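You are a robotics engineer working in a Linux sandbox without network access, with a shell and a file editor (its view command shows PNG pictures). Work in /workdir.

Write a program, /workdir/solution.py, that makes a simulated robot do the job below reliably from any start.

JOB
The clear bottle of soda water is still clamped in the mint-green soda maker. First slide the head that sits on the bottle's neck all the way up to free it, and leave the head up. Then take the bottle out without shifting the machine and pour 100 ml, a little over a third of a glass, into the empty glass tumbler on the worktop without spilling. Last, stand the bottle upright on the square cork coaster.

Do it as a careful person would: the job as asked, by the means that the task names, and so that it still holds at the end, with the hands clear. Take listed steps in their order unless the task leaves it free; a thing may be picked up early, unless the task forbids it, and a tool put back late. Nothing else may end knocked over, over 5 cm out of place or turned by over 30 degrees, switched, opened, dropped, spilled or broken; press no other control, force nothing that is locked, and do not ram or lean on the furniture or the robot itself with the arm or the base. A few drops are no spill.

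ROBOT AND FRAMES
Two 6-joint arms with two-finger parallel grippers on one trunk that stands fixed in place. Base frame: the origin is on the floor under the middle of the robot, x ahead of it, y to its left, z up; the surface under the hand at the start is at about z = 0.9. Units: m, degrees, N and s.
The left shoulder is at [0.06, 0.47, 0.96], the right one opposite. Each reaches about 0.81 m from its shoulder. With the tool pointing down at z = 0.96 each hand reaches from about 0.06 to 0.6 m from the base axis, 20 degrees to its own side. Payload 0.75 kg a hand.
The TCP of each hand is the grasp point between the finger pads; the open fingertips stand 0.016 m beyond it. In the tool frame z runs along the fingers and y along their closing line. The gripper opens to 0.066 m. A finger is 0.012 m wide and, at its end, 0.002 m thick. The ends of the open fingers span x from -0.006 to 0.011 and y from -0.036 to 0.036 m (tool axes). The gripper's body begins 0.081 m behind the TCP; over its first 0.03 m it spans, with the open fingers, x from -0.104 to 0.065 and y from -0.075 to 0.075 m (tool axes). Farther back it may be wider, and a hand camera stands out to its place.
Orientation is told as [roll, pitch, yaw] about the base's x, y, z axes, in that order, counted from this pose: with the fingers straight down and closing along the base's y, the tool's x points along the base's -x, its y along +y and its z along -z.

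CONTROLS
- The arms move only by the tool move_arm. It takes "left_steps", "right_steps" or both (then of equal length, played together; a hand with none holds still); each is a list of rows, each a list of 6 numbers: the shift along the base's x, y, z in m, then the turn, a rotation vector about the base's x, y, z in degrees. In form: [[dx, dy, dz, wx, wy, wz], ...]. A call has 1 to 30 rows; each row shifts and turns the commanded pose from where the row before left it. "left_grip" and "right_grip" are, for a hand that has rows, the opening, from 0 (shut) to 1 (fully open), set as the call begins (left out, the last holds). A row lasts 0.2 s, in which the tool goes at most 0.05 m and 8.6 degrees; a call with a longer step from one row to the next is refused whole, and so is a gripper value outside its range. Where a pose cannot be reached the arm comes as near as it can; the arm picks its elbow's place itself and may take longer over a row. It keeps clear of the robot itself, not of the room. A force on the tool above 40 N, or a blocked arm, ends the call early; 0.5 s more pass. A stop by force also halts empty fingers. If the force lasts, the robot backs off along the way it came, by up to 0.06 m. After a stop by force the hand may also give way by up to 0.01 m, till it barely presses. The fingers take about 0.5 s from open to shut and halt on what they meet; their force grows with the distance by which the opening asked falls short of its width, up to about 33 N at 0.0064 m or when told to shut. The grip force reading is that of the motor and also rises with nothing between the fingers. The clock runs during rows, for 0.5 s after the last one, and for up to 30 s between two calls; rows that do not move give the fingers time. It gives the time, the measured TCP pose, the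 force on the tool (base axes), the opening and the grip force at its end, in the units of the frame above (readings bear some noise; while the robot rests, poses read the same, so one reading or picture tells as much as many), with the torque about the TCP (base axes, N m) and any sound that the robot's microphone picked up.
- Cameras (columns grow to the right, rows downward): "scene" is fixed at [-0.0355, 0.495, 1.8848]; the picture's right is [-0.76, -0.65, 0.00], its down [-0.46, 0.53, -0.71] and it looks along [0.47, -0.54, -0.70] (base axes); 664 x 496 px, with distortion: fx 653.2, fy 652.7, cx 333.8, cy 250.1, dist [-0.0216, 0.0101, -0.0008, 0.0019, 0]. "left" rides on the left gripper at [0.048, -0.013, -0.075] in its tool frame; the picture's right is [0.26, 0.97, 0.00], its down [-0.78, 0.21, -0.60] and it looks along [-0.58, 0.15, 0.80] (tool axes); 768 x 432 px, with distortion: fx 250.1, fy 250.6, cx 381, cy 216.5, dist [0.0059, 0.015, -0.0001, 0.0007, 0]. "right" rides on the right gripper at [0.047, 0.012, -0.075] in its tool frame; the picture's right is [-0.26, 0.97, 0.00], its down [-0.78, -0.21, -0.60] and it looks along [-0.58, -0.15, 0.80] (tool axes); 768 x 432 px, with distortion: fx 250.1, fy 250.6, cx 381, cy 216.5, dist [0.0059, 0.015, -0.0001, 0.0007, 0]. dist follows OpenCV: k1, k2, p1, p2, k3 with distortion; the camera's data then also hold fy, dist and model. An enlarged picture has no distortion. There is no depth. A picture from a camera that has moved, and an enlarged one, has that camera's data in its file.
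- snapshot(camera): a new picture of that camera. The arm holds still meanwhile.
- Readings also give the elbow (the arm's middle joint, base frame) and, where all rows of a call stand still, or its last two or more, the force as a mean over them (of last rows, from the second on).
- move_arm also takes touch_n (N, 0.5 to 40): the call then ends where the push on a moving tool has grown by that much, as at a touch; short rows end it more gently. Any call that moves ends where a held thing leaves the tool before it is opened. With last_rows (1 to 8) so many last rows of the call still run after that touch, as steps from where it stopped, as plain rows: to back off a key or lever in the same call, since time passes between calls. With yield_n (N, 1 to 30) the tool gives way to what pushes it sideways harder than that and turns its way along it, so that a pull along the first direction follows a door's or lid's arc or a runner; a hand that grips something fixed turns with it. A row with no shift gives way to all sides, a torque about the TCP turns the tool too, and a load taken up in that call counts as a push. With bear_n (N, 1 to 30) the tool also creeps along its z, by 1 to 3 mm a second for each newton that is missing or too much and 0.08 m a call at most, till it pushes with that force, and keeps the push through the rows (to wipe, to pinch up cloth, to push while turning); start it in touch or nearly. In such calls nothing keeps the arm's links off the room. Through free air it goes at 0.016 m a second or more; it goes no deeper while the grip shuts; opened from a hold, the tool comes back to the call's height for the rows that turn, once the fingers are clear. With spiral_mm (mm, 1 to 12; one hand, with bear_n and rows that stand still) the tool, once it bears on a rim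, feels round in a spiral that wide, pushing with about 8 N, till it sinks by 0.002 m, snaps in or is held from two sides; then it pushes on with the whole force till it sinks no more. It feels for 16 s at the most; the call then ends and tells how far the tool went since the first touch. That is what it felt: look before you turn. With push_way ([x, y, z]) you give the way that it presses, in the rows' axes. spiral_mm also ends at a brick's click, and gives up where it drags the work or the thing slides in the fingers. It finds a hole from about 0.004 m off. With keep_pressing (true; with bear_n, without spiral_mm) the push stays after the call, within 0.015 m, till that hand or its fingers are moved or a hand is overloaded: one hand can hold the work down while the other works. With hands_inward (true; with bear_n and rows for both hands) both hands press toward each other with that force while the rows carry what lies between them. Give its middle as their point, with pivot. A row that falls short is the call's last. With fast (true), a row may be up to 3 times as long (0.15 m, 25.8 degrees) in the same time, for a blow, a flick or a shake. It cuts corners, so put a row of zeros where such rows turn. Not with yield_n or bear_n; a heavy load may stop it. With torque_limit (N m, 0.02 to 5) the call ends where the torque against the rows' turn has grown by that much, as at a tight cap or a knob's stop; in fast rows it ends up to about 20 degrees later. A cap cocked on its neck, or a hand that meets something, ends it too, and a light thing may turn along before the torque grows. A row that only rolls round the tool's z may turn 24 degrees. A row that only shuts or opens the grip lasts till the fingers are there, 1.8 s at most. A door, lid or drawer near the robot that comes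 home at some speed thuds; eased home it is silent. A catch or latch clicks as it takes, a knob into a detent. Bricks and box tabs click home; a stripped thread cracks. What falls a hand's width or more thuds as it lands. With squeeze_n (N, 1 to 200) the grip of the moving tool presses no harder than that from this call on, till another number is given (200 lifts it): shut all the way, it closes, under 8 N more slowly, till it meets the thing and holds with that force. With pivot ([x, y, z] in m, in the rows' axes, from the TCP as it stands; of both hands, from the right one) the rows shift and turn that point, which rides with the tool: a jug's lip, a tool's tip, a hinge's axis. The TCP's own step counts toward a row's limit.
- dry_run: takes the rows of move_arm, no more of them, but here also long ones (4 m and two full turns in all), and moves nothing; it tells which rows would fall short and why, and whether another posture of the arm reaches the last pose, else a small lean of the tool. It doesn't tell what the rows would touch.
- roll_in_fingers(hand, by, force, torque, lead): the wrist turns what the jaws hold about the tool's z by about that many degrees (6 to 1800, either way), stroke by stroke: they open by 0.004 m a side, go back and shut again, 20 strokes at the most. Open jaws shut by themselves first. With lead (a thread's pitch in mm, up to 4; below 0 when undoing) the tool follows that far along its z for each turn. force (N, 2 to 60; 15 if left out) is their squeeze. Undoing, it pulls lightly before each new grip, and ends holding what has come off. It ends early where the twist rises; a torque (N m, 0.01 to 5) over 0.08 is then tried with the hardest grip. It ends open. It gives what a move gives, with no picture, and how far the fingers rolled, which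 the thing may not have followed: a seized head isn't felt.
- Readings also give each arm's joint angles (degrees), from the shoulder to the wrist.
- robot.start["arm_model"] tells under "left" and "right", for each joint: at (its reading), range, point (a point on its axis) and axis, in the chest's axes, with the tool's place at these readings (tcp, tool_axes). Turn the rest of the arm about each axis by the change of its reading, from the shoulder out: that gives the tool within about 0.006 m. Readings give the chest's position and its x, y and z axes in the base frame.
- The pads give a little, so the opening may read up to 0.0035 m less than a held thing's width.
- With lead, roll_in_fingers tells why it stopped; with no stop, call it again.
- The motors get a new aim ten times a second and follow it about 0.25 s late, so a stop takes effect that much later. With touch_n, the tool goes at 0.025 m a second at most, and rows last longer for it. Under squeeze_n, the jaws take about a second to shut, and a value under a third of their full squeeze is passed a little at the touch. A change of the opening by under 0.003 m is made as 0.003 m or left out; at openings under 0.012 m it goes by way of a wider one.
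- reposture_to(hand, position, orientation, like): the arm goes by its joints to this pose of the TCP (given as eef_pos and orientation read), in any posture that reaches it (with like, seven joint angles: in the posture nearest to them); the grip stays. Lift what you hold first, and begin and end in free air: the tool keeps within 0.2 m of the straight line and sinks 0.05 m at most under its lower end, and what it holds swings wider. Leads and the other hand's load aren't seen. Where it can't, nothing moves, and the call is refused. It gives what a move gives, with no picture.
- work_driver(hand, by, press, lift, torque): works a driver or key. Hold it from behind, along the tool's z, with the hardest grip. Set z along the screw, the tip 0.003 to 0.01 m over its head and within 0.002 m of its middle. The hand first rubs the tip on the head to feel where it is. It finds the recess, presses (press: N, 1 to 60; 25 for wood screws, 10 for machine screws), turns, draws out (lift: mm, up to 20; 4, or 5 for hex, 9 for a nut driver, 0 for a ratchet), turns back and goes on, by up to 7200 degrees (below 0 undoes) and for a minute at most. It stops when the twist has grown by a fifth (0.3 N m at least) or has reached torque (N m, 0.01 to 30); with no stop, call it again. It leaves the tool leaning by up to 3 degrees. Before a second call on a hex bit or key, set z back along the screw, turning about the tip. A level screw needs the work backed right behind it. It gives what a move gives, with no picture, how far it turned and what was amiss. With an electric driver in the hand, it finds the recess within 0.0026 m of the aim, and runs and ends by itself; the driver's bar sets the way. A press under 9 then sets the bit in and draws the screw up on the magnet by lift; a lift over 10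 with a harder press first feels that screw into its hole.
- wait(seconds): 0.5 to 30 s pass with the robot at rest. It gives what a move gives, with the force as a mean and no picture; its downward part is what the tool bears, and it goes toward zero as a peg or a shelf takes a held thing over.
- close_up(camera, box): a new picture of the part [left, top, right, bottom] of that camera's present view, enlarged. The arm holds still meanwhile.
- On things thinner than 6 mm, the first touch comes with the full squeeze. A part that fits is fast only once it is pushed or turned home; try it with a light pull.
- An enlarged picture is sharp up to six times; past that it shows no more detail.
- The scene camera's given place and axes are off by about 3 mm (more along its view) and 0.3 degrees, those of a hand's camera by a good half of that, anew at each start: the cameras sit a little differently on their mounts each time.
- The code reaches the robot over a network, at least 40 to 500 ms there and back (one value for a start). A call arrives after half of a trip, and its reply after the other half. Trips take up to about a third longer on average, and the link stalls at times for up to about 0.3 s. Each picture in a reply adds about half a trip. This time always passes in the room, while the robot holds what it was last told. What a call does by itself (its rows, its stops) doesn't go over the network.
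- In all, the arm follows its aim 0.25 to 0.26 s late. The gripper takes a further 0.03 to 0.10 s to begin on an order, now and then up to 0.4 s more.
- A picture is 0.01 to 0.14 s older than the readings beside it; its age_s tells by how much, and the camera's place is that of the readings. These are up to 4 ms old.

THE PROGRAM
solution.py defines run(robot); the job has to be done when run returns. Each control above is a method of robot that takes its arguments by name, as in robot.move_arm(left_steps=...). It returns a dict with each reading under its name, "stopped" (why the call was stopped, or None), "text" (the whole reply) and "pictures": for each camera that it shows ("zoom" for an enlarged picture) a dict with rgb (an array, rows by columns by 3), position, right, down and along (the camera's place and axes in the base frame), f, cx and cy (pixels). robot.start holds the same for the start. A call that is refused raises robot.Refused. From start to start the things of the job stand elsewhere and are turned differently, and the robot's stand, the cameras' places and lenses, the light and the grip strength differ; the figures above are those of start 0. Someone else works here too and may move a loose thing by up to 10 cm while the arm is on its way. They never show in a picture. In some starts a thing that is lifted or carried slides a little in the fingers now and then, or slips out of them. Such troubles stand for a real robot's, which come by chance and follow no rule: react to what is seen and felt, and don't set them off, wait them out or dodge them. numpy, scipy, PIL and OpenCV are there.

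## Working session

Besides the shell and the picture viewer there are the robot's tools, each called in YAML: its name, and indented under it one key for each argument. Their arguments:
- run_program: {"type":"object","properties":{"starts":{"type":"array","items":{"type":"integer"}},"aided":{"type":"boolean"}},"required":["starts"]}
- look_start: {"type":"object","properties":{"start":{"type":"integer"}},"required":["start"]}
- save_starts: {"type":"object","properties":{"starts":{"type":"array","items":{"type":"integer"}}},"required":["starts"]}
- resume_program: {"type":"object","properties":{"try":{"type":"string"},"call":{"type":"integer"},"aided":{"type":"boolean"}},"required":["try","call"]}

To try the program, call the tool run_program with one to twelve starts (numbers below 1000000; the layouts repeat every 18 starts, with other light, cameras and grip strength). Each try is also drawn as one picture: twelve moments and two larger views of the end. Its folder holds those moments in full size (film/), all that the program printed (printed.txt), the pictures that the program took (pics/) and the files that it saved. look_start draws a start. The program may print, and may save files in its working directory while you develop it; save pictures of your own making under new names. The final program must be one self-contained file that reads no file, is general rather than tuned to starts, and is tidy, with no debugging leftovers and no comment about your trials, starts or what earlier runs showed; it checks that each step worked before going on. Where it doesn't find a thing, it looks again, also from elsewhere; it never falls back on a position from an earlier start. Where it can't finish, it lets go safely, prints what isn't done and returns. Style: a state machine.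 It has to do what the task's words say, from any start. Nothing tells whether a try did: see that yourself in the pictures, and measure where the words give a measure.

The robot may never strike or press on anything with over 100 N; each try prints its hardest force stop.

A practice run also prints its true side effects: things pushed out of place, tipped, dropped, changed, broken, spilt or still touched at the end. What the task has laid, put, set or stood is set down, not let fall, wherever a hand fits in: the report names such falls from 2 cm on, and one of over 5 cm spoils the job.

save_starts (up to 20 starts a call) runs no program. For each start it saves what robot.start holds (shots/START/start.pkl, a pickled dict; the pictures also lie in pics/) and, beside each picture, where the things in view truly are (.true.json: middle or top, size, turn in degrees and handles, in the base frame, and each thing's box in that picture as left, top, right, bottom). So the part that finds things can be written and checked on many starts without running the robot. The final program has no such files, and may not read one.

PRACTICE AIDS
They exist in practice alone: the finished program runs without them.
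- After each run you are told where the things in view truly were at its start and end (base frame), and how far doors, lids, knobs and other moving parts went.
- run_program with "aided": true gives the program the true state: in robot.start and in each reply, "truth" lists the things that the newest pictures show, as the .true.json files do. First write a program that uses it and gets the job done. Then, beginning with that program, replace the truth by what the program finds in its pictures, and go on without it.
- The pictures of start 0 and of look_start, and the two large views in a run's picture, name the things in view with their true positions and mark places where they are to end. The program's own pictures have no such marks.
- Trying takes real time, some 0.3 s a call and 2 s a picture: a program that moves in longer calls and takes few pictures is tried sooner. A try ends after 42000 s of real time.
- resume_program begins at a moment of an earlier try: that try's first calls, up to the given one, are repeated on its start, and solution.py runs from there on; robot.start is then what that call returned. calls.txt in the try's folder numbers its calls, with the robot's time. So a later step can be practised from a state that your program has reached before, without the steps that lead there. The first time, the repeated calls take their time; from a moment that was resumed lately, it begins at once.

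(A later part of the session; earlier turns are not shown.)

```bash
cd /workdir && sed -n 1,340p dev/job.py
```

```text
PORTION = 100.0             # ml
FIRST_TILT = 72.0           # degrees; no water runs yet, and from here on the wrist alone tilts the bottle
LAST_TILT = 105.0           # degrees; the bottle is empty
YIELD = 20.0                # ml that leave the bottle for each degree of tilt
LEAST_LIP = {'left': 0.007, 'right': 0.009}      # how far the mouth has to stand above the TCP, to carry and to pour
MOST_MISHAPS, MOST_STEPS = 8, 50
WRIST = np.array([0, 0, 0, 1, 1, 1])
HOMES = {'left': (np.array([0.28, 0.29, 1.17]), tool_axes(-20, 25, 180)),
         'right': (np.array([0.33, -0.33, 1.19]), tool_axes(0, 30, 180))}


def level_posture(arm, point, swing):
    """A rough posture for a level hand at this point, turned outward from the arm's own bearing."""
    azimuth = arm.bearing(point) - arm.sign * swing / 2
    return np.array([-azimuth, 0, 110, -120, 50, -50.0]) if arm.sign > 0 else np.array([azimuth, 0, 110, 115, -60, 60.0])


class Job:
    """The state machine. Each state is a method that does one step, checks it and names the next state."""

    def __init__(self, robot):
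        self.robot = robot
        self.left, self.right = Arm(robot, 'left'), Arm(robot, 'right')
        self.cast = colour_cast(robot.start['pictures']['scene'])
        self.scene = Cam(robot.start['pictures']['scene'], self.cast)
        self.worktop = self.machine = self.tumbler = self.coaster = None
        self.views = []
        self.bottle = None                  # its foot, while it stands outside the machine
        self.holder = self.hold = None      # the arm that has the bottle, and how
        self.azimuth = 0.0                  # of the hand that pours
        self.tilt = self.furthest = FIRST_TILT
        self.poured = 0.0
        self.felt = None                    # how far the left finger felt the head rise
        self.at_machine = self.head_up = self.taken_out = self.filled = self.placed = False
        self.mishaps = self.regrips = 0

    # Looking

    def zoom(self, point, half):
        """An enlarged scene picture that reaches so far above and below this point."""
        return Cam(self.robot.close_up(camera='scene', box=box_around(self.scene, point, half))['pictures']['zoom'], self.cast)

    def overlook(self, arm):
        """A picture of the worktop from this free hand, which nods at its home for it."""
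        p, R = HOMES[arm.side]
        self.go_home(arm)
        arm.go((p, turn(np.cross(UP, R[:, 2]), 25) @ R))
        cam = arm.look(self.worktop)
        arm.go((p, R))
        return cam

    def pictures_of(self, point, hands):
        """Pictures of this place from above and from these hands; then, if those do not do, from elsewhere."""
        yield [self.zoom(point + 0.05 * UP, 0.16)] + [arm.look(self.worktop) for arm in hands]
        cams = [arm.look(self.worktop) if arm is self.holder else self.overlook(arm) for arm in (self.left, self.right)]
        yield cams + [self.zoom(point + 0.05 * UP, 0.2)]

    def places(self, near=None):
        """Spots of the worktop where a loose thing can stand, all or those near a point."""
        spots = self.machine.at(lattice((-0.22, -0.75, 0), (0.1, 0.1, 0), 0.005))
        local = (spots - self.machine.origin) @ self.machine.axes
        keep = (local[:, 0] < BASE[0][0] - 0.025) | (local[:, 1] < BASE[0][1] - 0.025)
        return spots[keep if near is None else keep & (np.linalg.norm((spots - near)[:, :2], axis=1) < 0.15)]

    def locate(self, name, near, hands=(), needed=True):
        """Where the tumbler, the coaster or the standing bottle is now; unless a sight is needed, a hidden one keeps its place."""
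        for cams in self.pictures_of(near, hands):
            keep_cams(self, name, cams, near, self.places(near))
            if name == 'coaster':
                place, quality = find_coaster(cams, self.places(near))
            elif name == 'bottle':
                place, quality = find_vessel_again(cams, BOTTLE, self.places(near), near, self.tumbler + TUMBLER_POINTS)
            else:
                bottle = self.bottle + BOTTLE_POINTS if self.holder is None else self.hold.points(self.holder.pose())
                place, quality = find_vessel_again(cams, TUMBLER, self.places(near), near, bottle)
            note('locate', name, len(cams), place, round(quality, 2), place is not None and ((place - near) * 1000).round(1))
            if quality > 0.6:
                return place
            if quality > 0.3 and apart(place, near) < 0.008:
                return (place + near) / 2
        if needed:
            raise Halt(f'the {name} is not to be seen')
        return near

    def head_lift(self):
        """How far the head stands above its lowest place, or None if that cannot be seen."""
        cams = [self.zoom(self.machine.at([0, -0.05, 0.27]), 0.12), self.left.look(self.worktop)]
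        guesses = [Machine(*self.machine.pose[:3], lift) for lift in np.linspace(0, HEAD_TRAVEL, 5)]
        fits = [fit_machine(cams, guess, free=(0, 1, 2, 3)) for guess in guesses]
        machine, agreeing = max(fits, key=lambda fit: fit[1][2])
        note('head_lift', machine.pose, agreeing, [(round(m.lift, 4), a[2]) for m, a in fits])
        return machine.lift if agreeing[2] >= 15 and agreeing[1] >= 20 else None

    def sight_mouth(self, arm, hold):
        """Bring the hold up to date by the height of the mouth; false if that has sunk out of sight between the fingers."""
        p, R = arm.pose()
        mouth, quality = find_mouth(arm.close_up_of(p + R @ [0.012, 0, 0], 0.025), (p, R), hold.mouth())
        note('mouth', (mouth * 1000).round(1), round(quality, 2), (hold.mouth() * 1000).round(1), arm.gap)
        rise = mouth[0] - hold.mouth()[0]
        if quality > 0.3 and (hold.shown is None or rise < 0.004):
            hold.foot = hold.foot + rise * hold.axes[:, 2]
        if hold.shown is None:
            hold.shown = quality
        return quality > min(0.3, 0.6 * hold.shown)

    def foot_in_machine(self, cams):
        """Where the bottle stands in the machine: in its seat, or on the seat's ring after a slip; None if it is not seen there."""
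        seat = self.machine.at([0, 0, SEAT_HEIGHT])
        seated, well_seated = fit_vessel(cams, BOTTLE, seat)
        perched, well_perched = fit_vessel(cams, BOTTLE, self.machine.at([-0.028, 0, RING_HEIGHT]))
        note('seat', seated, well_seated, perched, well_perched)
        if well_perched > max(well_seated + 0.05, 0.4) and apart(perched, seat) > 0.015:
            return perched
        return seat if well_seated > 0.3 and apart(seated, seat) < 0.015 else None

    # Planning

    def room(self, points):
        """How far these points are from the machine and from the row of appliances that begins beside it."""
        local = (points - self.machine.origin) @ self.machine.axes
        beside = np.maximum.reduce([0.025 - local[:, 0], local[:, 1] + 0.2, local[:, 2] - 0.25])
        return min(machine_distance(points, self.machine), beside.min())

    def clearance(self, pose, hold=None):
        """How far the hand, and the bottle in it, are from the things on the worktop."""
        points = hand_points(pose, hold)
        vessels = [(self.tumbler, TUMBLER)] + ([] if self.bottle is None else [(self.bottle, BOTTLE)])
        return min(self.room(points), *(cylinder_distance(points, foot, *shape.max(0)) for foot, shape in vessels))

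    def travel(self, arm, goal):
        """Joint angles along the lowest way to this pose that keeps clear, or None."""
        begin, hold = arm.pose(), self.hold if arm is self.holder else None
        margin = min(0.02, self.clearance(begin, hold) - 0.003, self.clearance(goal, hold) - 0.003)
        lowest = 0 if hold is None else TABLE_Z + 0.015 - hold.foot[0]
        clear = np.r_[begin[0][:2], max(begin[0][2], lowest)], begin[1]
        for elbow, height, back in itertools.product((56, 48, 30), (0, 0.245, 0.305), (0, 0.03, 0.06, 0.09, 0.12)):
            over = [(np.r_[max(p[0] - back, min(p[0], 0.305)), p[1], max(p[2], TABLE_Z + height)], R) for p, R in (clear, goal)]
            path = arm.path([clear] + (over if height or back else []) + [goal])
            if path is None or min(q[2] for q in path) < min(elbow, path[0][2] - 3, path[-1][2] - 3):
                continue
            if all(self.clearance(arm.pose(q), hold) >= margin for q in path):
                note('travel', arm.side, height, back, round(margin, 3), round(min(q[2] for q in path)))
                return path
        return None

    def move(self, arm, goal, within=None):
        path = self.travel(arm, goal)
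        if path is None:
            raise Halt(f'the {arm.side} hand finds no clear way')
        arm.follow(path)
        if within is not None:
            arm.settle(path[-1], within)

    def go_home(self, arm):
        if np.linalg.norm(arm.pose()[0] - HOMES[arm.side][0]) > 0.02:
            self.move(arm, HOMES[arm.side])

    def neck_pose(self, arm, foot):
        """How well, and in which pose, this arm best holds the neck of a bottle that stands there; None if it cannot."""
        options = []
        for swing in range(20, 61, 10):
            R = tool_axes(arm.bearing(foot) + arm.sign * swing, 0, 180)
            pose = foot + GRIP_HEIGHT * UP - GRIP_SHORT * R[:, 2], R
            q = arm.solve(*pose, level_posture(arm, foot, swing))
            if q is not None and q[2] > 35 and self.clearance(pose) > 0.006:
                options.append((min(self.clearance(pose), 0.025) - abs(swing - 30) * 1e-4 - max(72 - q[2], 0) * 1e-3, pose))
        return max(options, key=lambda option: option[0], default=(-1, None))

    def parking_place(self, arms):
        """A bare spot of the worktop that these arms reach with ease."""
        options = []
        for local in itertools.product((-0.145, -0.125, -0.1), np.arange(-0.5, 0, 0.015), (0,)):
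            foot = self.machine.at(local)
            room = min(apart(foot, self.tumbler) - 0.072, apart(foot, self.coaster) - 0.09, self.room(foot + BOTTLE_POINTS))
            bare = self.worktop.bare(foot, 0.05)
            if room > 0.012 and bare > 0.8:
                ease = sum(self.neck_pose(arm, foot)[0] for arm in arms)
                options.append((ease + min(room, 0.03) + 0.1 * (bare - 1) - 0.02 * abs(foot[1]), foot))
        merit, foot = max(options, key=lambda option: option[0], default=(-1, None))
        if merit < -0.5:
            raise Halt('there is no free place to stand the bottle')
        return foot

    def steadying_posture(self):
        """The right arm's posture with its fingertips on the column's top, beside the gas button."""
        tip = self.machine.at([-0.0295, -0.139, 0.335])
        for dip in range(20, -12, -2):
            R = tool_axes(self.right.bearing(tip), dip, 166)
            q = self.right.solve(tip - 0.016 * R[:, 2], R, np.array([50, 40, 50, 0, 30, 160.0]))
            if q is not None and q[2] > 19:
                return q
        raise Halt('the right hand cannot reach the machine to steady it')

    def steadying_outlook(self):
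        """The right hand's position, axes and rough posture a little short of the column."""
        q = self.steadying_posture()
        p, R = self.right.pose(q)
        return p - 0.09 * R[:, 2] + 0.02 * UP, R, q

    def pouring_pose(self, azimuth, tilt):
        """The tool pose with the bottle tilted so far to the left, its neck coming down over the tumbler's rim."""
        tilts = (0, 30, 55, FIRST_TILT)
        before, above = np.interp(tilt, tilts, (0.106, 0.084, 0.043, 0.026)), np.interp(tilt, tilts, (0.09, 0.081, 0.062, 0.044))
        neck = self.tumbler + (TUMBLER[-1, 0] + above) * UP - before * heading(azimuth + 90)
        return self.hold.pose(neck, turn(heading(azimuth), -tilt) @ tool_axes(azimuth, 0, 180), NECK_HEIGHT * UP)

    def pouring_azimuths(self):
        """The directions in which the right hand can pour, those with more room and a bent elbow first."""
        right, options = self.right, []
        for azimuth in range(-40, 51, 10):
            swing = right.bearing(self.tumbler) - azimuth
            poses = [self.pouring_pose(azimuth, tilt) for tilt in (0, 30, 55, FIRST_TILT, LAST_TILT)]
            seed = right.solve(*poses[0], level_posture(right, poses[0][0], swing)) if swing > 20 else None
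            path = None if seed is None else right.path(poses[1:], seed=seed, spin=8)
            if path is not None and -92 < min(q[4] for q in path) and max(q[4] for q in path) < -12:
                room = min(self.room(hand_points(right.pose(q), self.hold)) for q in path)
                if room > 0.008:
                    options.append((min(room, 0.025) - 4e-4 * max(60 - min(q[2] for q in path), 0) - 1e-4 * abs(azimuth), azimuth))
        note('azimuths', [(round(merit, 4), azimuth) for merit, azimuth in sorted(options, reverse=True)])
        return [azimuth for _, azimuth in sorted(options, reverse=True)]

    def watch_tumbler(self):
        """Put the left hand where its camera sees the tumbler from the side, past the right hand."""
        height, reach = 0.17, 0.26
        for azimuth in (-35, -25, -45, -15, -55, -5, -65):
            R = tool_axes(azimuth, np.degrees(np.arctan2(height - 0.03, reach)) - 17, 180)
            eye = self.tumbler + height * UP - reach * heading(azimuth)
            if azimuth < self.azimuth - 22 and machine_distance(np.linspace(eye, self.tumbler, 20), self.machine) > 0.028:
                path = self.travel(self.left, (eye - R @ [0.048, -0.013, -0.075], R))
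                if path is not None and path[-1][4] > 15:
                    note('watch', azimuth, path[-1].round())
                    self.left.follow(path)
                    return
        raise Halt('the left hand cannot get a view of the tumbler')

    # Handling the head and the bottle

    def steady_machine(self):
        """Press the shut fingers of the right hand on the column's top."""
        right = self.right
        right.assume(*self.steadying_outlook())
        self.machine, _ = fit_machine(self.views + [right.look(self.worktop)], self.machine)
        above = self.steadying_posture() - [0, 1.8, 0, 0, 0, 0]
        right.grip(0.0, 3)
        self.at_machine = True
        for _ in range(4):
            right.stride(above)
            log(right, 'Rabove', *right.pose(above))
            if np.linalg.norm(right.pose()[0] - right.pose(above)[0]) < 0.005:
                break
        on = right.q + [0, 1.8, 0, 0, 0, 0]
        right.glide(on, step=0.005, free=False)
        log(right, 'Ron', *right.pose(on))
        right.bear(on, -8, [0, 1, 0, 0, 0, 0], 10)
        log(right, 'Rpress', *right.pose(on))

    def push_head_up(self):
        """Lift the head from beneath with one finger, by turning the wrist; tells how far it was felt to rise."""
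        left, machine = self.left, self.machine
        R = tool_axes(machine.pose[2] - 12, -2, 270)
        ahead = R[:, 2]
        p = machine.at([-0.012, -0.055, 0.248 + machine.lift])
        left.go((p - 0.08 * ahead, R), within=0.002)
        left.go((p, R), step=0.01, within=0.0015)
        left.go((p + 0.005 * UP, R), step=0.005, free=False)
        wrist, seed = p + 0.005 * UP - 0.2 * ahead, left.q

        def finger():
            tcp, axes = left.pose()
            return (tcp + 0.016 * axes[:, 2])[2] - 0.033 * abs(axes[2, 1]) - TABLE_Z - HEAD[0][2]

        def posture(rise):
            axes = turn(np.cross(ahead, UP), np.degrees(rise / 0.218)) @ R
            q = left.solve(wrist + 0.2 * axes[:, 2], axes, seed)
            if q is None:
                raise Halt('the left wrist cannot turn far enough')
            return q
        left.bear(posture(0), 13, np.sign(posture(0.03) - posture(0)) * WRIST)
        offset = np.clip(finger() - machine.lift, -0.004, 0.001)
        log(left, 'preload %.1f' % (finger() * 1000))
        rise, trail = 0.0, []
        for count in range(16):
            rest = HEAD_TRAVEL + 0.001 + offset - finger()
            trail.append((rise, rest))
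            stalled = rest < 0.008 and any(rise - before > 0.0035 and was - rest < 0.001 for before, was in trail)
            if rest < 0.0002 or stalled or rise > 0.08:
                break
            step = np.clip(rest - 0.004 if rest > 0.008 else 0.7 * rest, 0.0013, 0.006 if count < 2 else 0.014)
            left.send([left.aim_for(posture(rise + step * t)) for t in eased(step / 0.003)])
            rise += step
            log(left, 'rise %.1f finger %.1f' % (rise * 1000, finger() * 1000))
        return finger() - offset

    def leave_machine(self):
        """Draw the left finger out from under the head, and lift the right hand off the column."""
        left, right = self.left, self.right
        if apart(left.pose()[0], self.machine.at([-0.012, -0.055, 0])) < 0.06:
            p, R = left.pose()
            left.bear(left.q, 0, -left.way * WRIST, 6)
            left.go((p - 0.007 * UP, R), step=0.005, free=False)
            left.go((p - 0.007 * UP - 0.09 * R[:, 2], R), step=0.015)
            log(left, 'back')
        if right.load:
            right.bear(right.q, 0, [0, -1, 0, 0, 0, 0], 8)
            right.glide(right.q - [0, 2, 0.5, 0, 0, 0], step=0.005, free=False)
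            log(right, 'Roff')
        right.stride(right.solve(*self.steadying_outlook()))
        log(right, 'Rback')

    def grip_neck(self, arm, pose, foot):
        """Shut the fingers on the straight part of the neck; tells how they hold the bottle."""
        p, R = pose
        for last in (False, False, True):
            arm.go((p, R), step=0.01, within=0.0012)
            log(arm, 'at neck', p, R)
            arm.grip(0.0, 6)
            log(arm, 'shut', p, R)
            if not 0.027 < arm.gap < 0.042:
                raise Halt("the fingers did not shut on the bottle's neck")
            hold = Hold(arm.pose(), foot)
            self.sight_mouth(arm, hold)
            too_low = hold.mouth()[0] - LIP
            if last or abs(too_low) < 0.0018:
                return hold
            p = np.r_[p[:2], arm.pose()[0][2] + 0.8 * too_low]
            arm.grip(1.0, 4)

    def pick(self, arm, pose, foot, height):
        """Grip the neck in this pose and lift the bottle; if it slides too far, put it down and grip anew."""
        for _ in range(4):
            if arm.gap < 0.06:
                raise Halt(f'the {arm.side} hand is not open')
            self.hold = self.grip_neck(arm, pose, foot)
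            self.holder, self.bottle = arm, None
            arm.load, arm.load_place = BOTTLE_WEIGHT, self.hold.foot + self.hold.axes @ (0.05 * UP)
            R = arm.pose()[1]
            arm.go(self.hold.pose(foot + height * UP, R), step=0.005)
            log(arm, 'lift')
```

```bash
cd /workdir && sed -n 340,663p dev/job.py; cat dev/main.py
```

```text
            log(arm, 'lift')
            if self.held_well():
                if abs(self.hold.points(arm.pose(), np.zeros(3))[2] - foot[2] - height) > 0.004:
                    arm.go(self.hold.pose(foot + height * UP, R), step=0.005, within=0.003)
                    log(arm, 'lift more')
                return
            self.let_go(foot, R)
        raise Halt('the bottle keeps sliding in the fingers')

    def held_well(self):
        """Whether the bottle still stands high enough in the fingers."""
        if self.holder.gap < 0.02:
            raise Halt('the bottle has slipped out of the fingers')
        return self.sight_mouth(self.holder, self.hold) and self.hold.mouth()[0] > LEAST_LIP[self.holder.side]

    def release(self):
        arm = self.holder
        arm.load, arm.load_place = 0.0, np.zeros(3)
        self.holder = self.hold = None
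        arm.grip(1.0, 5)

    def let_go(self, foot, R):
        """Lower the bottle till it stands there, and open the fingers."""
        arm, pose = self.holder, self.hold.pose(foot, R)
        path = arm.path([pose], step=0.005)
        if path is None:
            raise Halt(f'the {arm.side} hand cannot lower the bottle')
        arm.follow(path, free=False)
        log(arm, 'touch', *pose)
        arm.bear(path[-1], 0, arm.way, 4)
        self.release()
        log(arm, 'open', *pose)

    def hover(self, foot):
        """Carry the bottle to just above this place; tells the tool's axes there."""
        _, pose = self.neck_pose(self.holder, foot)
        if pose is None:
            raise Halt(f'the {self.holder.side} hand does not reach the place for the bottle')
        self.move(self.holder, self.hold.pose(foot + 0.018 * UP, pose[1]), within=0.002)
        log(self.holder, 'hover')
        return pose[1]

    def set_down(self, foot, axes):
        arm = self.holder
        self.held_well()
        self.let_go(foot, axes)
        self.bottle = foot
        p, R = arm.pose()
        arm.go((p + 0.06 * UP - 0.02 * R[:, 2], R), step=0.015)
        self.go_home(arm)

    def tilt_to(self, tilt, rate, rest=0):
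        change, self.tilt = tilt - self.tilt, tilt
        self.right.roll(-change, rate, rest)

    def glimpse(self):
        return self.left.close_up_of(self.tumbler + 0.06 * UP, 0.075)

    def trickle(self, gauge):
        """Tilt on in steps, so that the flow dies down as the level in the tumbler nears the portion."""
        gain, flowing, gap = 0.0, False, self.right.gap
        while self.poured + 0.15 * gain < PORTION - 3.5:
            if self.tilt > LAST_TILT:
                raise Halt('no more water comes')
            if abs(self.right.gap - gap) > 0.003:
                raise Halt('the bottle has moved in the fingers')
            wanted = np.clip(0.55 * (PORTION - self.poured), 4, 30)
            self.tilt_to(self.tilt + np.clip(gain / YIELD + (wanted - gain) / 12, 0, 2.5), 1.0, 4)
            self.furthest, cam = self.tilt, gauge.steadied(self.glimpse())
            seen = gauge.read(cam, self.poured - 6, self.poured + 65)
            gain = wanted * flowing if seen is None else max(seen - self.poured, 0)
            self.poured = self.poured + gain if seen is None else seen
            flowing |= gauge.stirred(cam) or gain > 3
            log(self.right, 'tilt %.2f seen %s poured %.1f' % (self.tilt, seen and round(seen, 1), self.poured))
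            if seen is None and flowing and self.poured > PORTION - 25:
                return

    # States

    def survey(self):
        """Find the things, and calibrate both arms against the worktop as the scene camera sees it."""
        left, right = self.left, self.right
        aside = np.array([-0.01, -0.02, 0.01]) * self.mishaps
        left.assume(aside + [0.28, 0.17, 1.18], tool_axes(-25, 30, 180), [70, -19, 110, -52, 53, -115])
        first, self.scene = self.scene, Cam(self.robot.snapshot(camera='scene')['pictures']['scene'], self.cast)
        self.machine = find_machine([self.scene, first]) or find_machine([self.scene]) or find_machine([first])
        if self.machine is None:
            raise Halt('the soda maker is not to be seen')
        right.assume(aside + [0.33, -0.26, 1.18], tool_axes(60, 28, 180), [17, -32, 117, 49, 53, 122])
        above = [first, self.scene] + [self.zoom(self.machine.at([-0.08, y, 0]), 0.16) for y in (-0.15, -0.42)]
        self.worktop = Worktop(above)
        near = [left.look(self.worktop), right.look(self.worktop)]
        left.assume(aside + [0.30, 0.05, 1.16], tool_axes(-30, 20, 230), [77, -4, 101, -69, 47, -160])
        near.append(left.look(self.worktop))
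        left.assume(self.machine.at([-0.17, 0.03, 0.2]), tool_axes(-15, 3, 180), [55, -20, 140, -120, 45, -50])
        near.append(left.look(self.worktop))
        right.assume(aside + [0.33, -0.14, 1.2], tool_axes(25, 30, 90), [60, -15, 105, -40, 50, 130])
        near.append(right.look(self.worktop))
        note('calibration', left.errors[:6].round(1), right.errors[:6].round(1), [len(s[2]) for s in left.sightings], [len(s[2]) for s in right.sightings])
        if not left.sightings or not right.sightings:
            raise Halt("a hand's camera does not know the worktop again")
        self.views = above + near
        self.machine, _ = fit_machine(self.views, self.machine)
        tumbler, clear = find_vessel([self.scene] + near, TUMBLER, self.places())
        coaster, plain = find_coaster([self.scene] + near, self.places())
        note('things', self.machine.pose, tumbler, round(clear, 2), coaster, round(plain, 2))
        if clear < 0.55 or plain < 0.55:
            raise Halt('the tumbler or the coaster is not to be seen')
        self.tumbler, self.coaster = tumbler, coaster
        return 'raise_head'

    def raise_head(self):
        """The right hand holds the light machine down while the left slides the head up."""
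        self.felt = None
        self.steady_machine()
        self.felt = self.push_head_up()
        return 'check_head'

    def check_head(self):
        """Take both hands off the machine, and see how far the head has risen."""
        self.leave_machine()
        lifts = [lift for lift in (self.felt, self.head_lift()) if lift is not None]
        if not lifts:
            raise Halt("the machine's head is not to be seen")
        self.at_machine = False
        if min(lifts) < HEAD_TRAVEL - 0.005:
            self.machine = Machine(*self.machine.pose[:3], max(np.mean(lifts) - 0.003, 0))
            raise Halt('the head is not all the way up')
        self.machine, self.head_up = Machine(*self.machine.pose[:3], HEAD_TRAVEL), True
        return 'take_out'

    def take_out(self):
        """The left hand lifts the bottle by its neck out of the seat and draws it forward."""
        left, right = self.left, self.right
        if right.q[3] < 45:
            home = right.solve(*HOMES['right'], np.array([45, 0, 110, 110, -60, 90.0]))
            right.glide(np.r_[(right.q[:3] + home[:3]) / 2, 0, -15, right.q[5]], step=0.03, spin=5)
            right.glide(home, step=0.04, spin=7, grip=1.0)
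            right.look(self.worktop)
        neck = self.machine.at([0, 0, SEAT_HEIGHT + GRIP_HEIGHT])
        R = tool_axes(max(self.machine.pose[2] - 15, left.bearing(neck) + 20), 0, 180)
        ahead = R[:, 2]
        left.go((neck - 0.11 * ahead, R), within=0.002)
        cams = [left.look(self.worktop), self.zoom(neck, 0.17)]
        self.machine, agreeing = fit_machine(cams, self.machine)
        note('machine', self.machine.pose, agreeing)
        if agreeing.sum() < 40:
            raise Halt('the soda maker is not where it stood')
        foot = self.foot_in_machine(cams)
        if foot is None:
            foot = self.machine.at([0, 0, SEAT_HEIGHT])
        self.pick(left, (foot + GRIP_HEIGHT * UP, R), foot, 0.022)
        ways = [(left.pose()[0] - length * ahead, R) for length in (0.135, 0.11, 0.085)]
        left.go(max(ways, key=lambda pose: min(self.clearance(pose, self.hold), 0.012)), step=0.0125)
        log(left, 'out')
        self.taken_out = True
        return 'park'

    def park(self):
        """Stand the bottle on a free spot, for the right hand to take it."""
        self.go_home(self.right if self.holder is self.left else self.left)
        self.tumbler = self.locate('tumbler', self.tumbler, needed=False)
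        self.coaster = self.locate('coaster', self.coaster, needed=False)
        foot = self.parking_place((self.left, self.right))
        note('park', foot)
        self.set_down(foot, self.hover(foot))
        return 'pick_up'

    def pick_up(self):
        """Take the standing bottle by its neck, with the right hand if that reaches it."""
        if not self.taken_out and self.foot_in_machine([self.zoom(self.machine.at([0, 0, 0.1]), 0.17)]) is not None:
            self.bottle = None
            return 'take_out'
        self.bottle = self.locate('bottle', self.bottle, needed=False)
        self.tumbler = self.locate('tumbler', self.tumbler, needed=False)
        arm = self.right if self.neck_pose(self.right, self.bottle)[1] is not None else self.left
        _, pose = self.neck_pose(arm, self.bottle)
        if pose is None:
            raise Halt('no hand reaches the bottle')
        p, R = pose
        self.move(arm, (p + 0.05 * UP - 0.05 * R[:, 2], R), within=0.003)
        before, self.bottle = self.bottle, self.locate('bottle', self.bottle, [arm])
        if apart(before, self.bottle) > 0.015 or np.linalg.norm(arm.pose()[0] - p) > 0.1:
            raise Halt('the bottle is not where it stood')
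        foot = np.r_[self.bottle[:2], TABLE_Z + COASTER_HEIGHT * (apart(self.bottle, self.coaster) < COASTER_SIDE / 2)]
        p = foot + GRIP_HEIGHT * UP - GRIP_SHORT * R[:, 2]
        arm.go((p - 0.03 * R[:, 2] + 0.003 * UP, R), step=0.015)
        self.pick(arm, (p, R), foot, 0.02)
        self.taken_out = True
        return self.next_state()

    def aim(self):
        """Bring the upright bottle beside the tumbler, and the left camera to where it sees the level."""
        self.go_home(self.left)
        self.tumbler = self.locate('tumbler', self.tumbler, needed=False)
        for self.azimuth in self.pouring_azimuths():
            path = self.travel(self.right, self.pouring_pose(self.azimuth, 0))
            if path is not None:
                break
        else:
            raise Halt('the right hand cannot bring the bottle over the tumbler')
        self.right.follow(path)
        log(self.right, 'beside', *self.pouring_pose(self.azimuth, 0))
        if not self.held_well() and self.regrips < 2:
            self.regrips += 1
            return 'park'
        self.watch_tumbler()
        before, self.tumbler = self.tumbler, self.locate('tumbler', self.tumbler, [self.left])
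        if apart(before, self.tumbler) > 0.015 or apart(self.left.pose()[0], HOMES['left'][0]) < 0.02:
            raise Halt('the tumbler is not where it stood')
        return 'pour'

    def pour(self):
        """Pour while the left camera reads the level; check it at rest, and top up if it falls short."""
        right = self.right
        try:
            self.tilt = FIRST_TILT
            right.go(*[self.pouring_pose(self.azimuth, tilt) for tilt in (30, 55, FIRST_TILT)], spin=4, within=0.003)
            log(right, 'tilted', *self.pouring_pose(self.azimuth, FIRST_TILT))
            gauge = Gauge(self.glimpse(), self.tumbler)
            note('gauge', ((gauge.foot - self.tumbler) * 1000).round(1), round(gauge.quality, 2))
            keep_gauge(self, gauge)
            if gauge.quality < 0.2:
                raise Halt('the tumbler does not show under the bottle')
            self.furthest -= 5
            for _ in range(3):
                if self.furthest - 1.5 > self.tilt:
                    self.tilt_to(self.furthest - 1.5, 1.5)
                self.trickle(gauge)
                self.tilt_to(self.tilt - 7, 3.0, 8)
                self.poured = gauge.read(gauge.steadied(self.glimpse()), self.poured - 50, self.poured + 50) or self.poured
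                log(right, 'at rest %.1f' % self.poured)
                if self.poured > PORTION - 8:
                    break
            self.filled = True
        finally:
            if right.gap > 0.02:
                self.tilt_to(FIRST_TILT, 3.0)
                right.go(*[self.pouring_pose(self.azimuth, tilt) for tilt in (55, 30, 0)], spin=4)
                log(right, 'upright')
        return 'stand'

    def stand(self):
        """Stand the bottle on the coaster."""
        self.go_home(self.left)
        self.coaster = self.locate('coaster', self.coaster, needed=False)
        axes = self.hover(self.coaster)
        before, self.coaster = self.coaster, self.locate('coaster', self.coaster, needed=False)
        if apart(before, self.coaster) > 0.008:
            raise Halt('the coaster is not where it lay')
        self.set_down(self.coaster, axes)
        return 'check'

    def check(self):
        """With both hands away, see that the bottle stands upright on the coaster."""
        self.bottle = self.locate('bottle', self.bottle, [self.right])
        peeping = self.locate('coaster', self.coaster, [self.right], needed=False)
        if apart(peeping, self.coaster) > 0.03:
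            self.coaster = peeping
        if apart(self.bottle, self.coaster) > 0.02:
            raise Halt('the bottle does not stand on the coaster')
        self.placed = True
        return None

    def after_mishap(self):
        self.mishaps += 1
        return 'recover' if self.mishaps <= MOST_MISHAPS else 'give_up' if self.mishaps <= MOST_MISHAPS + 2 else None

    def next_state(self):
        if self.coaster is None:
            return 'survey'
        if not self.head_up:
            return 'check_head' if self.at_machine else 'raise_head'
        if self.holder is None:
            return 'take_out' if self.bottle is None else 'pick_up'
        if self.holder is self.left:
            return 'park'
        return 'stand' if self.filled else 'aim'

    def recover(self):
        """After a mishap: see whether the bottle is still held, and draw the empty hands back."""
        arm = self.holder
        if arm is not None:
            arm.grip(0.0, 3)
            if arm.gap < 0.02:
                foot = np.r_[self.hold.points(arm.pose(), np.zeros(3))[:2], TABLE_Z]
                self.bottle = foot if apart(foot, self.machine.origin) > 0.03 else None
                self.release()
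            elif arm.q[2] < 70:
                arm.fold()
        if self.head_up:
            for arm in (self.left, self.right):
                if arm is not self.holder and arm.q[4] * arm.sign > 0:
                    self.draw_back(arm)
        return self.next_state()

    def draw_back(self, arm):
        """Open this hand, back it away from the bottle and take it home."""
        arm.grip(1.0, 5)
        p, R = arm.pose()
        if apart(p, self.machine.origin if self.bottle is None else self.bottle) < 0.06:
            arm.go((p - 0.07 * R[:, 2], R), step=0.015)
        self.go_home(arm)

    def give_up(self):
        """Stand the bottle down where that is safe, and leave it."""
        self.recover()
        if self.at_machine:
            self.leave_machine()
        if self.holder is not None:
            self.coaster = self.locate('coaster', self.coaster, needed=False)
            reached = self.neck_pose(self.holder, self.coaster)[1] is not None
            foot = self.coaster if reached else self.parking_place([self.holder])
            self.set_down(foot, self.hover(foot))
        return None

    def report(self):
        measured = self.filled and abs(self.poured - PORTION) < 15
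        steps = {'the head is not up': self.head_up,
                 'the bottle is not out of the machine': self.taken_out,
                 f'the tumbler holds {self.poured:.0f} ml instead of {PORTION:.0f}': measured,
                 'the bottle was not seen standing on the coaster': self.placed}
        missing = [text for text, done in steps.items() if not done]
        print('Not done: ' + '; '.join(missing) + '.' if missing else f'Done, with {self.poured:.0f} ml in the tumbler.')


def run(robot):
    job, state, steps = Job(robot), 'survey', 0
    while state is not None:
        steps += 1
        try:
            state = getattr(job, state if steps <= MOST_STEPS else 'give_up')()
        except (Halt, robot.Refused, ValueError, cv2.error) as mishap:
            print(f'{state}: {mishap}')
            state = job.after_mishap()
    job.report()
```

```bash
cd /workdir && cat dev/base.py dev/shape.py dev/find.py
```

```text
import copy
import itertools
import cv2
import numpy as np
from scipy.ndimage import map_coordinates, maximum_filter1d
from scipy.optimize import least_squares, minimize
from scipy.spatial.transform import Rotation as Rot

UP = np.array([0.0, 0.0, 1.0])
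TOOL_DOWN = np.diag([-1.0, 1.0, -1.0])


class Halt(Exception):
    """A step cannot be done or did not work."""


def unit(v):
    v = np.asarray(v, float)
    return v / np.linalg.norm(v)


def apart(a, b):
    return np.linalg.norm((a - b)[:2])


def turn(axis, degrees):
    return Rot.from_rotvec(unit(axis) * np.radians(degrees)).as_matrix()


def rotvec(R):
    return np.degrees(Rot.from_matrix(R).as_rotvec())


def heading(degrees):
    a = np.radians(degrees)
    return np.array([np.cos(a), np.sin(a), 0.0])


def tool_axes(azimuth, dip, roll=0.0):
    """Fingers point along the azimuth, dipped below level; roll 0 has the camera underneath."""
    return turn(UP, azimuth) @ turn([0, 1, 0], dip - 90) @ TOOL_DOWN @ turn(UP, roll)


def from_rpy(rpy):
    return Rot.from_euler('xyz', rpy, degrees=True).as_matrix() @ TOOL_DOWN


class Kin:
    """Forward and inverse kinematics of one arm, over its six real joints."""

    def __init__(self, start, side):
        m = start['arm_model'][side]
        self.live = [i for i in range(7) if np.any(m['axis'][i])]
        self.at = np.array(m['at'], float)[self.live]
        self.range = np.array(m['range'], float)[self.live]
        self.point = np.array(m['point'], float)[self.live] + start['chest position']
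        self.axis = np.array([unit(m['axis'][i]) for i in self.live])
        self.tcp = np.array(m['tcp'], float) + start['chest position']
        self.axes = Rot.from_matrix(np.array(m['tool_axes'], float).T).as_matrix()

    def chain(self, q):
        turns = Rot.from_rotvec(self.axis * np.radians(q - self.at)[:, None]).as_matrix()
        R, t, points, axes = np.eye(3), np.zeros(3), [], []
        for point, axis, Ri in zip(self.point, self.axis, turns):
            points.append(R @ point + t)
            axes.append(R @ axis)
            t = t + R @ (point - Ri @ point)
            R = R @ Ri
        return R @ self.tcp + t, R @ self.axes, np.array(points), np.array(axes)

    def fk(self, q):
        return self.chain(q)[:2]

    def ik(self, p, R, seed):
        """The joint angles nearest to the seed that give this pose, or None."""
        q = np.array(seed, float)
        for _ in range(40):
            tcp, axes, points, lines = self.chain(q)
            e = np.r_[p - tcp, 0.2 * np.radians(rotvec(R @ axes.T))]
            if np.linalg.norm(e) < 2e-5:
                return q
            J = np.c_[np.cross(lines, tcp - points), 0.2 * lines].T
            dq = np.degrees(np.linalg.solve(J.T @ J + 1e-6 * np.eye(6), J.T @ e))
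            q = np.clip(q + dq * min(1, 20 / np.abs(dq).max()), *self.range.T)
        return None


class Cam:
    def __init__(self, pic, cast=1.0):
        self.rgb = np.minimum(pic['rgb'] / cast, 255).round().astype(np.uint8)
        self.pos = np.array(pic['position'], float)
        u, _, vt = np.linalg.svd(np.array([pic['right'], pic['down'], pic['along']], float))
        self.R = u @ vt
        self.K = np.array([[pic['f'], 0, pic['cx']], [0, pic.get('fy', pic['f']), pic['cy']], [0, 0, 1.0]])
        self.dist = np.array(pic.get('dist', np.zeros(5)), float)

    def project(self, P):
        d = (np.asarray(P, float) - self.pos) @ self.R.T
        z = np.maximum(d[..., 2], 1e-4)
        x, y = d[..., 0] / z, d[..., 1] / z
        k1, k2, p1, p2, k3 = self.dist
        r2 = np.minimum(x * x + y * y, 4.0)
        g = 1 + r2 * (k1 + r2 * (k2 + r2 * k3))
        xd = x * g + 2 * p1 * x * y + p2 * (r2 + 2 * x * x)
        yd = y * g + p1 * (r2 + 2 * y * y) + 2 * p2 * x * y
        return np.stack([self.K[0, 0] * xd + self.K[0, 2], self.K[1, 1] * yd + self.K[1, 2]], -1)

    def rays(self, uv):
        uv = np.asarray(uv, float)
        n = cv2.undistortPoints(uv.reshape(-1, 1, 2), self.K, self.dist).reshape(-1, 2)
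        d = np.c_[n, np.ones(len(n))] @ self.R
        return (d / np.linalg.norm(d, axis=1, keepdims=True)).reshape(uv.shape[:-1] + (3,))

    def on_plane(self, uv, point, normal=UP):
        d = self.rays(uv)
        return self.pos + d * (((np.asarray(point, float) - self.pos) @ normal) / (d @ normal))[..., None]




BOTTLE = np.array([(0.0, 0.0375), (0.118, 0.0375), (0.169, 0.0173), (0.189, 0.0173)])     # height, radius
TUMBLER = np.array([(0.0, 0.028), (0.1, 0.034)])
TUMBLER_INSIDE = np.array([(0.009, 0.0257), (0.1, 0.0308)])
NECK_HEIGHT = BOTTLE[2, 0]
LIP = 0.013                 # by how much the mouth stands above the TCP; more, and the fingers wedge on the shoulder
GRIP_HEIGHT = BOTTLE[-1, 0] - LIP
GRIP_SHORT = 0.005          # by how much the TCP stays short of the neck's axis, where the fingers are narrow
BOTTLE_WEIGHT = 3.2         # N
SEAT_HEIGHT = 0.016         # of the bottle's foot in the machine
RING_HEIGHT = 0.026         # of the ring round that seat
COASTER_SIDE, COASTER_HEIGHT = 0.09, 0.005


def ring(radius, count=24):
    angles = np.linspace(0, 2 * np.pi, count, endpoint=False)
    return radius * np.c_[np.cos(angles), np.sin(angles), np.zeros(count)]


def lattice(low, high, pitch=0.02):
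    return np.array(list(itertools.product(*[np.linspace(a, b, int((b - a) / pitch) + 2) for a, b in zip(low, high)])))


HAND_POINTS = np.vstack([lattice((-0.04, -0.075, -0.115), (0.065, 0.075, -0.075)),
                         lattice((-0.104, -0.04, -0.125), (-0.04, 0.04, -0.081)),
                         lattice((-0.045, -0.045, -0.24), (0.045, 0.045, -0.115), 0.03)])
BOTTLE_POINTS = np.vstack([ring(np.interp(h, *BOTTLE.T), 16) + h * UP for h in np.linspace(0, 0.189, 14)])
TUMBLER_POINTS = np.vstack([ring(radius) + height * UP for height, radius in TUMBLER])


def hand_points(pose, hold=None):
    """Points all over the hand in this pose, and over the bottle that it holds."""
    points = pose[0] + HAND_POINTS @ pose[1].T
    return points if hold is None else np.vstack([points, hold.points(pose)])


def cylinder_distance(points, foot, height, radius):
    d = points - foot
    out = np.c_[np.hypot(d[:, 0], d[:, 1]) - radius, d[:, 2] - height]
    return (np.linalg.norm(np.maximum(out, 0), axis=1) + np.minimum(out.max(1), 0)).min()


def machine_distance(points, machine):
    local = (points - machine.origin) @ machine.axes
    return min(np.linalg.norm(np.maximum(np.maximum(low - local, local - high), 0), axis=1).min()
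               for low, high, _ in machine.parts())


class Hold:
    """How the bottle lies in a hand: its foot and axes in the tool frame."""

    def __init__(self, pose, foot):
        p, R = pose
        self.foot, self.axes = (foot - p) @ R, R.T
        self.shown = None       # how well its mouth showed when it was gripped

    def mouth(self):
        return self.foot + self.axes @ (BOTTLE[-1, 0] * UP)

    def points(self, pose, local=BOTTLE_POINTS):
        p, R = pose
        return p + (self.foot + local @ self.axes.T) @ R.T

    def pose(self, place, R, local=np.zeros(3)):
        """The tool pose with these axes that has this point of the bottle at this place."""
        return place - R @ (self.foot + self.axes @ local), R


def silhouettes(cam, feet, profile):
    """The outline of an upright vessel at each of these feet, as a closed chain of pixels."""
    heights = np.linspace(0, profile[-1, 0], int(profile[-1, 0] / 0.008))
    radii = np.interp(heights, *profile.T)
    away = cam.pos - feet
    cosine = (radii + np.gradient(radii, heights) * (away[:, 2:] - heights)) / np.hypot(away[:, :1], away[:, 1:2])
    edge = np.arccos(np.clip(cosine, -1, 1))
    bow = np.linspace(-1, 1, 12)[1:-1]
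    around = np.hstack([edge[:, :1] * bow, edge, np.pi + (np.pi - edge[:, -1:]) * bow, -edge[:, ::-1]])
    angles = np.arctan2(away[:, 1:2], away[:, :1]) + around
    heights = np.r_[0 * bow, heights, 0 * bow + heights[-1], heights[::-1]]
    radii = np.interp(heights, *profile.T)
    return cam.project(feet[:, None] + np.stack([radii * np.cos(angles), radii * np.sin(angles), heights + 0 * angles], -1))


def blanked(cam, points):
    """The picture with the thing that these points outline painted out."""
    cam, ahead = copy.copy(cam), points[(points - cam.pos) @ cam.R[2] > 0.02]
    if len(ahead) > 2:
        hull = cv2.convexHull(cam.project(ahead).astype(np.int32))
        cam.rgb = cv2.fillConvexPoly(np.ascontiguousarray(cam.rgb).copy(), hull, (0, 0, 0))
    return cam


def find_vessel(cams, profile, feet):
    """Near which of these feet a clear vessel stands, known by its dim and greenish outline; and how well that shows."""
    def scorer(gap):
        images = []
        for cam in cams:
            sigma = 0.6 * gap * cam.K[0, 0] / np.linalg.norm(feet.mean(0) - cam.pos)
            colours = np.log(balanced(cam) + 10)
            pale = ((np.ptp(colours, axis=2) < 0.15) & (colours.min(2) > 4.1)).astype(np.float32)
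            pale = cv2.erode(pale, np.ones((5, 5), np.uint8))
            layers = colours[..., 0], colours[..., 0] - colours[..., 1], 1
            images.append([cv2.GaussianBlur(layer * pale, (0, 0), sigma) for layer in layers])

        def score(places):
            votes, voters = 0, 0
            for cam, (red, warmth, pale) in zip(cams, images):
                chains = silhouettes(cam, places, profile)
                along = np.roll(chains, -1, 1) - np.roll(chains, 1, 1)
                normals = along[..., ::-1] * [-1, 1] / (np.linalg.norm(along, axis=2, keepdims=True) + 1e-9)
                scale = cam.K[0, 0] / np.linalg.norm(places - cam.pos, axis=1)
                sides = chains + np.multiply.outer([-gap, gap], normals * scale[:, None, None])
                share = np.nan_to_num(pick(pale, sides)) + 1e-6
                dimmer, greener = (np.nan_to_num(np.diff(pick(image, sides) / share, axis=0)[0]) for image in (red, warmth))
                seen = (share.min(0) > 0.5) & (pick(pale, 0.7 * chains + 0.3 * chains.mean(1, keepdims=True)) > 0.5)
                votes = votes + (seen * np.minimum(np.tanh(dimmer / 0.1), np.tanh(greener / 0.01))).mean(1)
                voters = voters + seen.mean(1)
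            return votes / (0.7 * voters + 0.3)
        return score
    coarse = scorer(0.004)
    foot, quality = climb(coarse, best_of(coarse, feet), (0.004, 0.004, 0), 1)
    return climb(scorer(0.002), foot, (0.004, 0.004, 0), 2, 9)[0], quality


def find_vessel_again(cams, profile, feet, before, other):
    """The same for a vessel that was seen before, made exact by its edges; the other one, given by points, is left out."""
    rough, tint = find_vessel([blanked(cam, other) for cam in cams], profile, feet)
    foot, edges = max((fit_vessel(cams, profile, np.r_[guess[:2], before[2]]) for guess in (rough, before)), key=lambda fit: fit[1])
    return foot, edges + 0.5 * tint * (apart(foot, rough) < 0.02)


def find_coaster(cams, places):
    """Near which of these places the cork square lies, and how well its outline shows."""
    side = np.c_[np.ones(8), np.linspace(-0.8, 0.8, 8), np.zeros(8)]
    square = np.vstack([side @ turn(UP, angle).T for angle in (0, 90, 180, 270)])
    places = places + COASTER_HEIGHT * UP
    views, likely = [], np.zeros(len(places), bool)
    for cam in cams:
        red, green, blue = np.moveaxis(np.log(balanced(cam)), 2, 0)
        cork = (np.clip((red - blue - 0.15) / 0.25, 0, 1) * (red - green < 0.42) * (red > 4)).astype(np.float32)
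        pale = (np.clip((0.25 - np.abs(red - blue)) / 0.15, 0, 1) * (red > 4)).astype(np.float32)
        scale = cam.K[0, 0] / np.linalg.norm(places.mean(0) - cam.pos)
        views.append((cam, cork, pale, scale))
        likely |= pick(cv2.GaussianBlur(cork, (0, 0), 0.015 * scale), cam.project(places)) > 0.25
    if not likely.any():
        return None, 0.0

    def scorer(gap):
        blurred = [[cv2.GaussianBlur(image, (0, 0), 0.4 * gap * scale) for image in (cork, pale)] for _, cork, pale, scale in views]

        def score(poses):
            outline = square @ Rot.from_rotvec(poses[:, 3:] * UP).as_matrix().transpose(0, 2, 1)
            inside, outside = (poses[:, None, :3] + outline * (COASTER_SIDE / 2 + offset) for offset in (-gap, gap))
            return sum(np.nan_to_num(pick(cork, cam.project(inside)) * pick(pale, cam.project(outside))).mean(1)
                       for cam, (cork, pale) in zip(cams, blurred))
        return score
    poses = np.vstack([np.c_[places[likely], np.full(likely.sum(), yaw)] for yaw in np.radians(np.arange(0, 90, 10))])
    pose, quality = climb(scorer(0.004), best_of(scorer(0.007), poses), (0.006, 0.006, 0, 0.15), 3)
    return pose[:3], quality
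```

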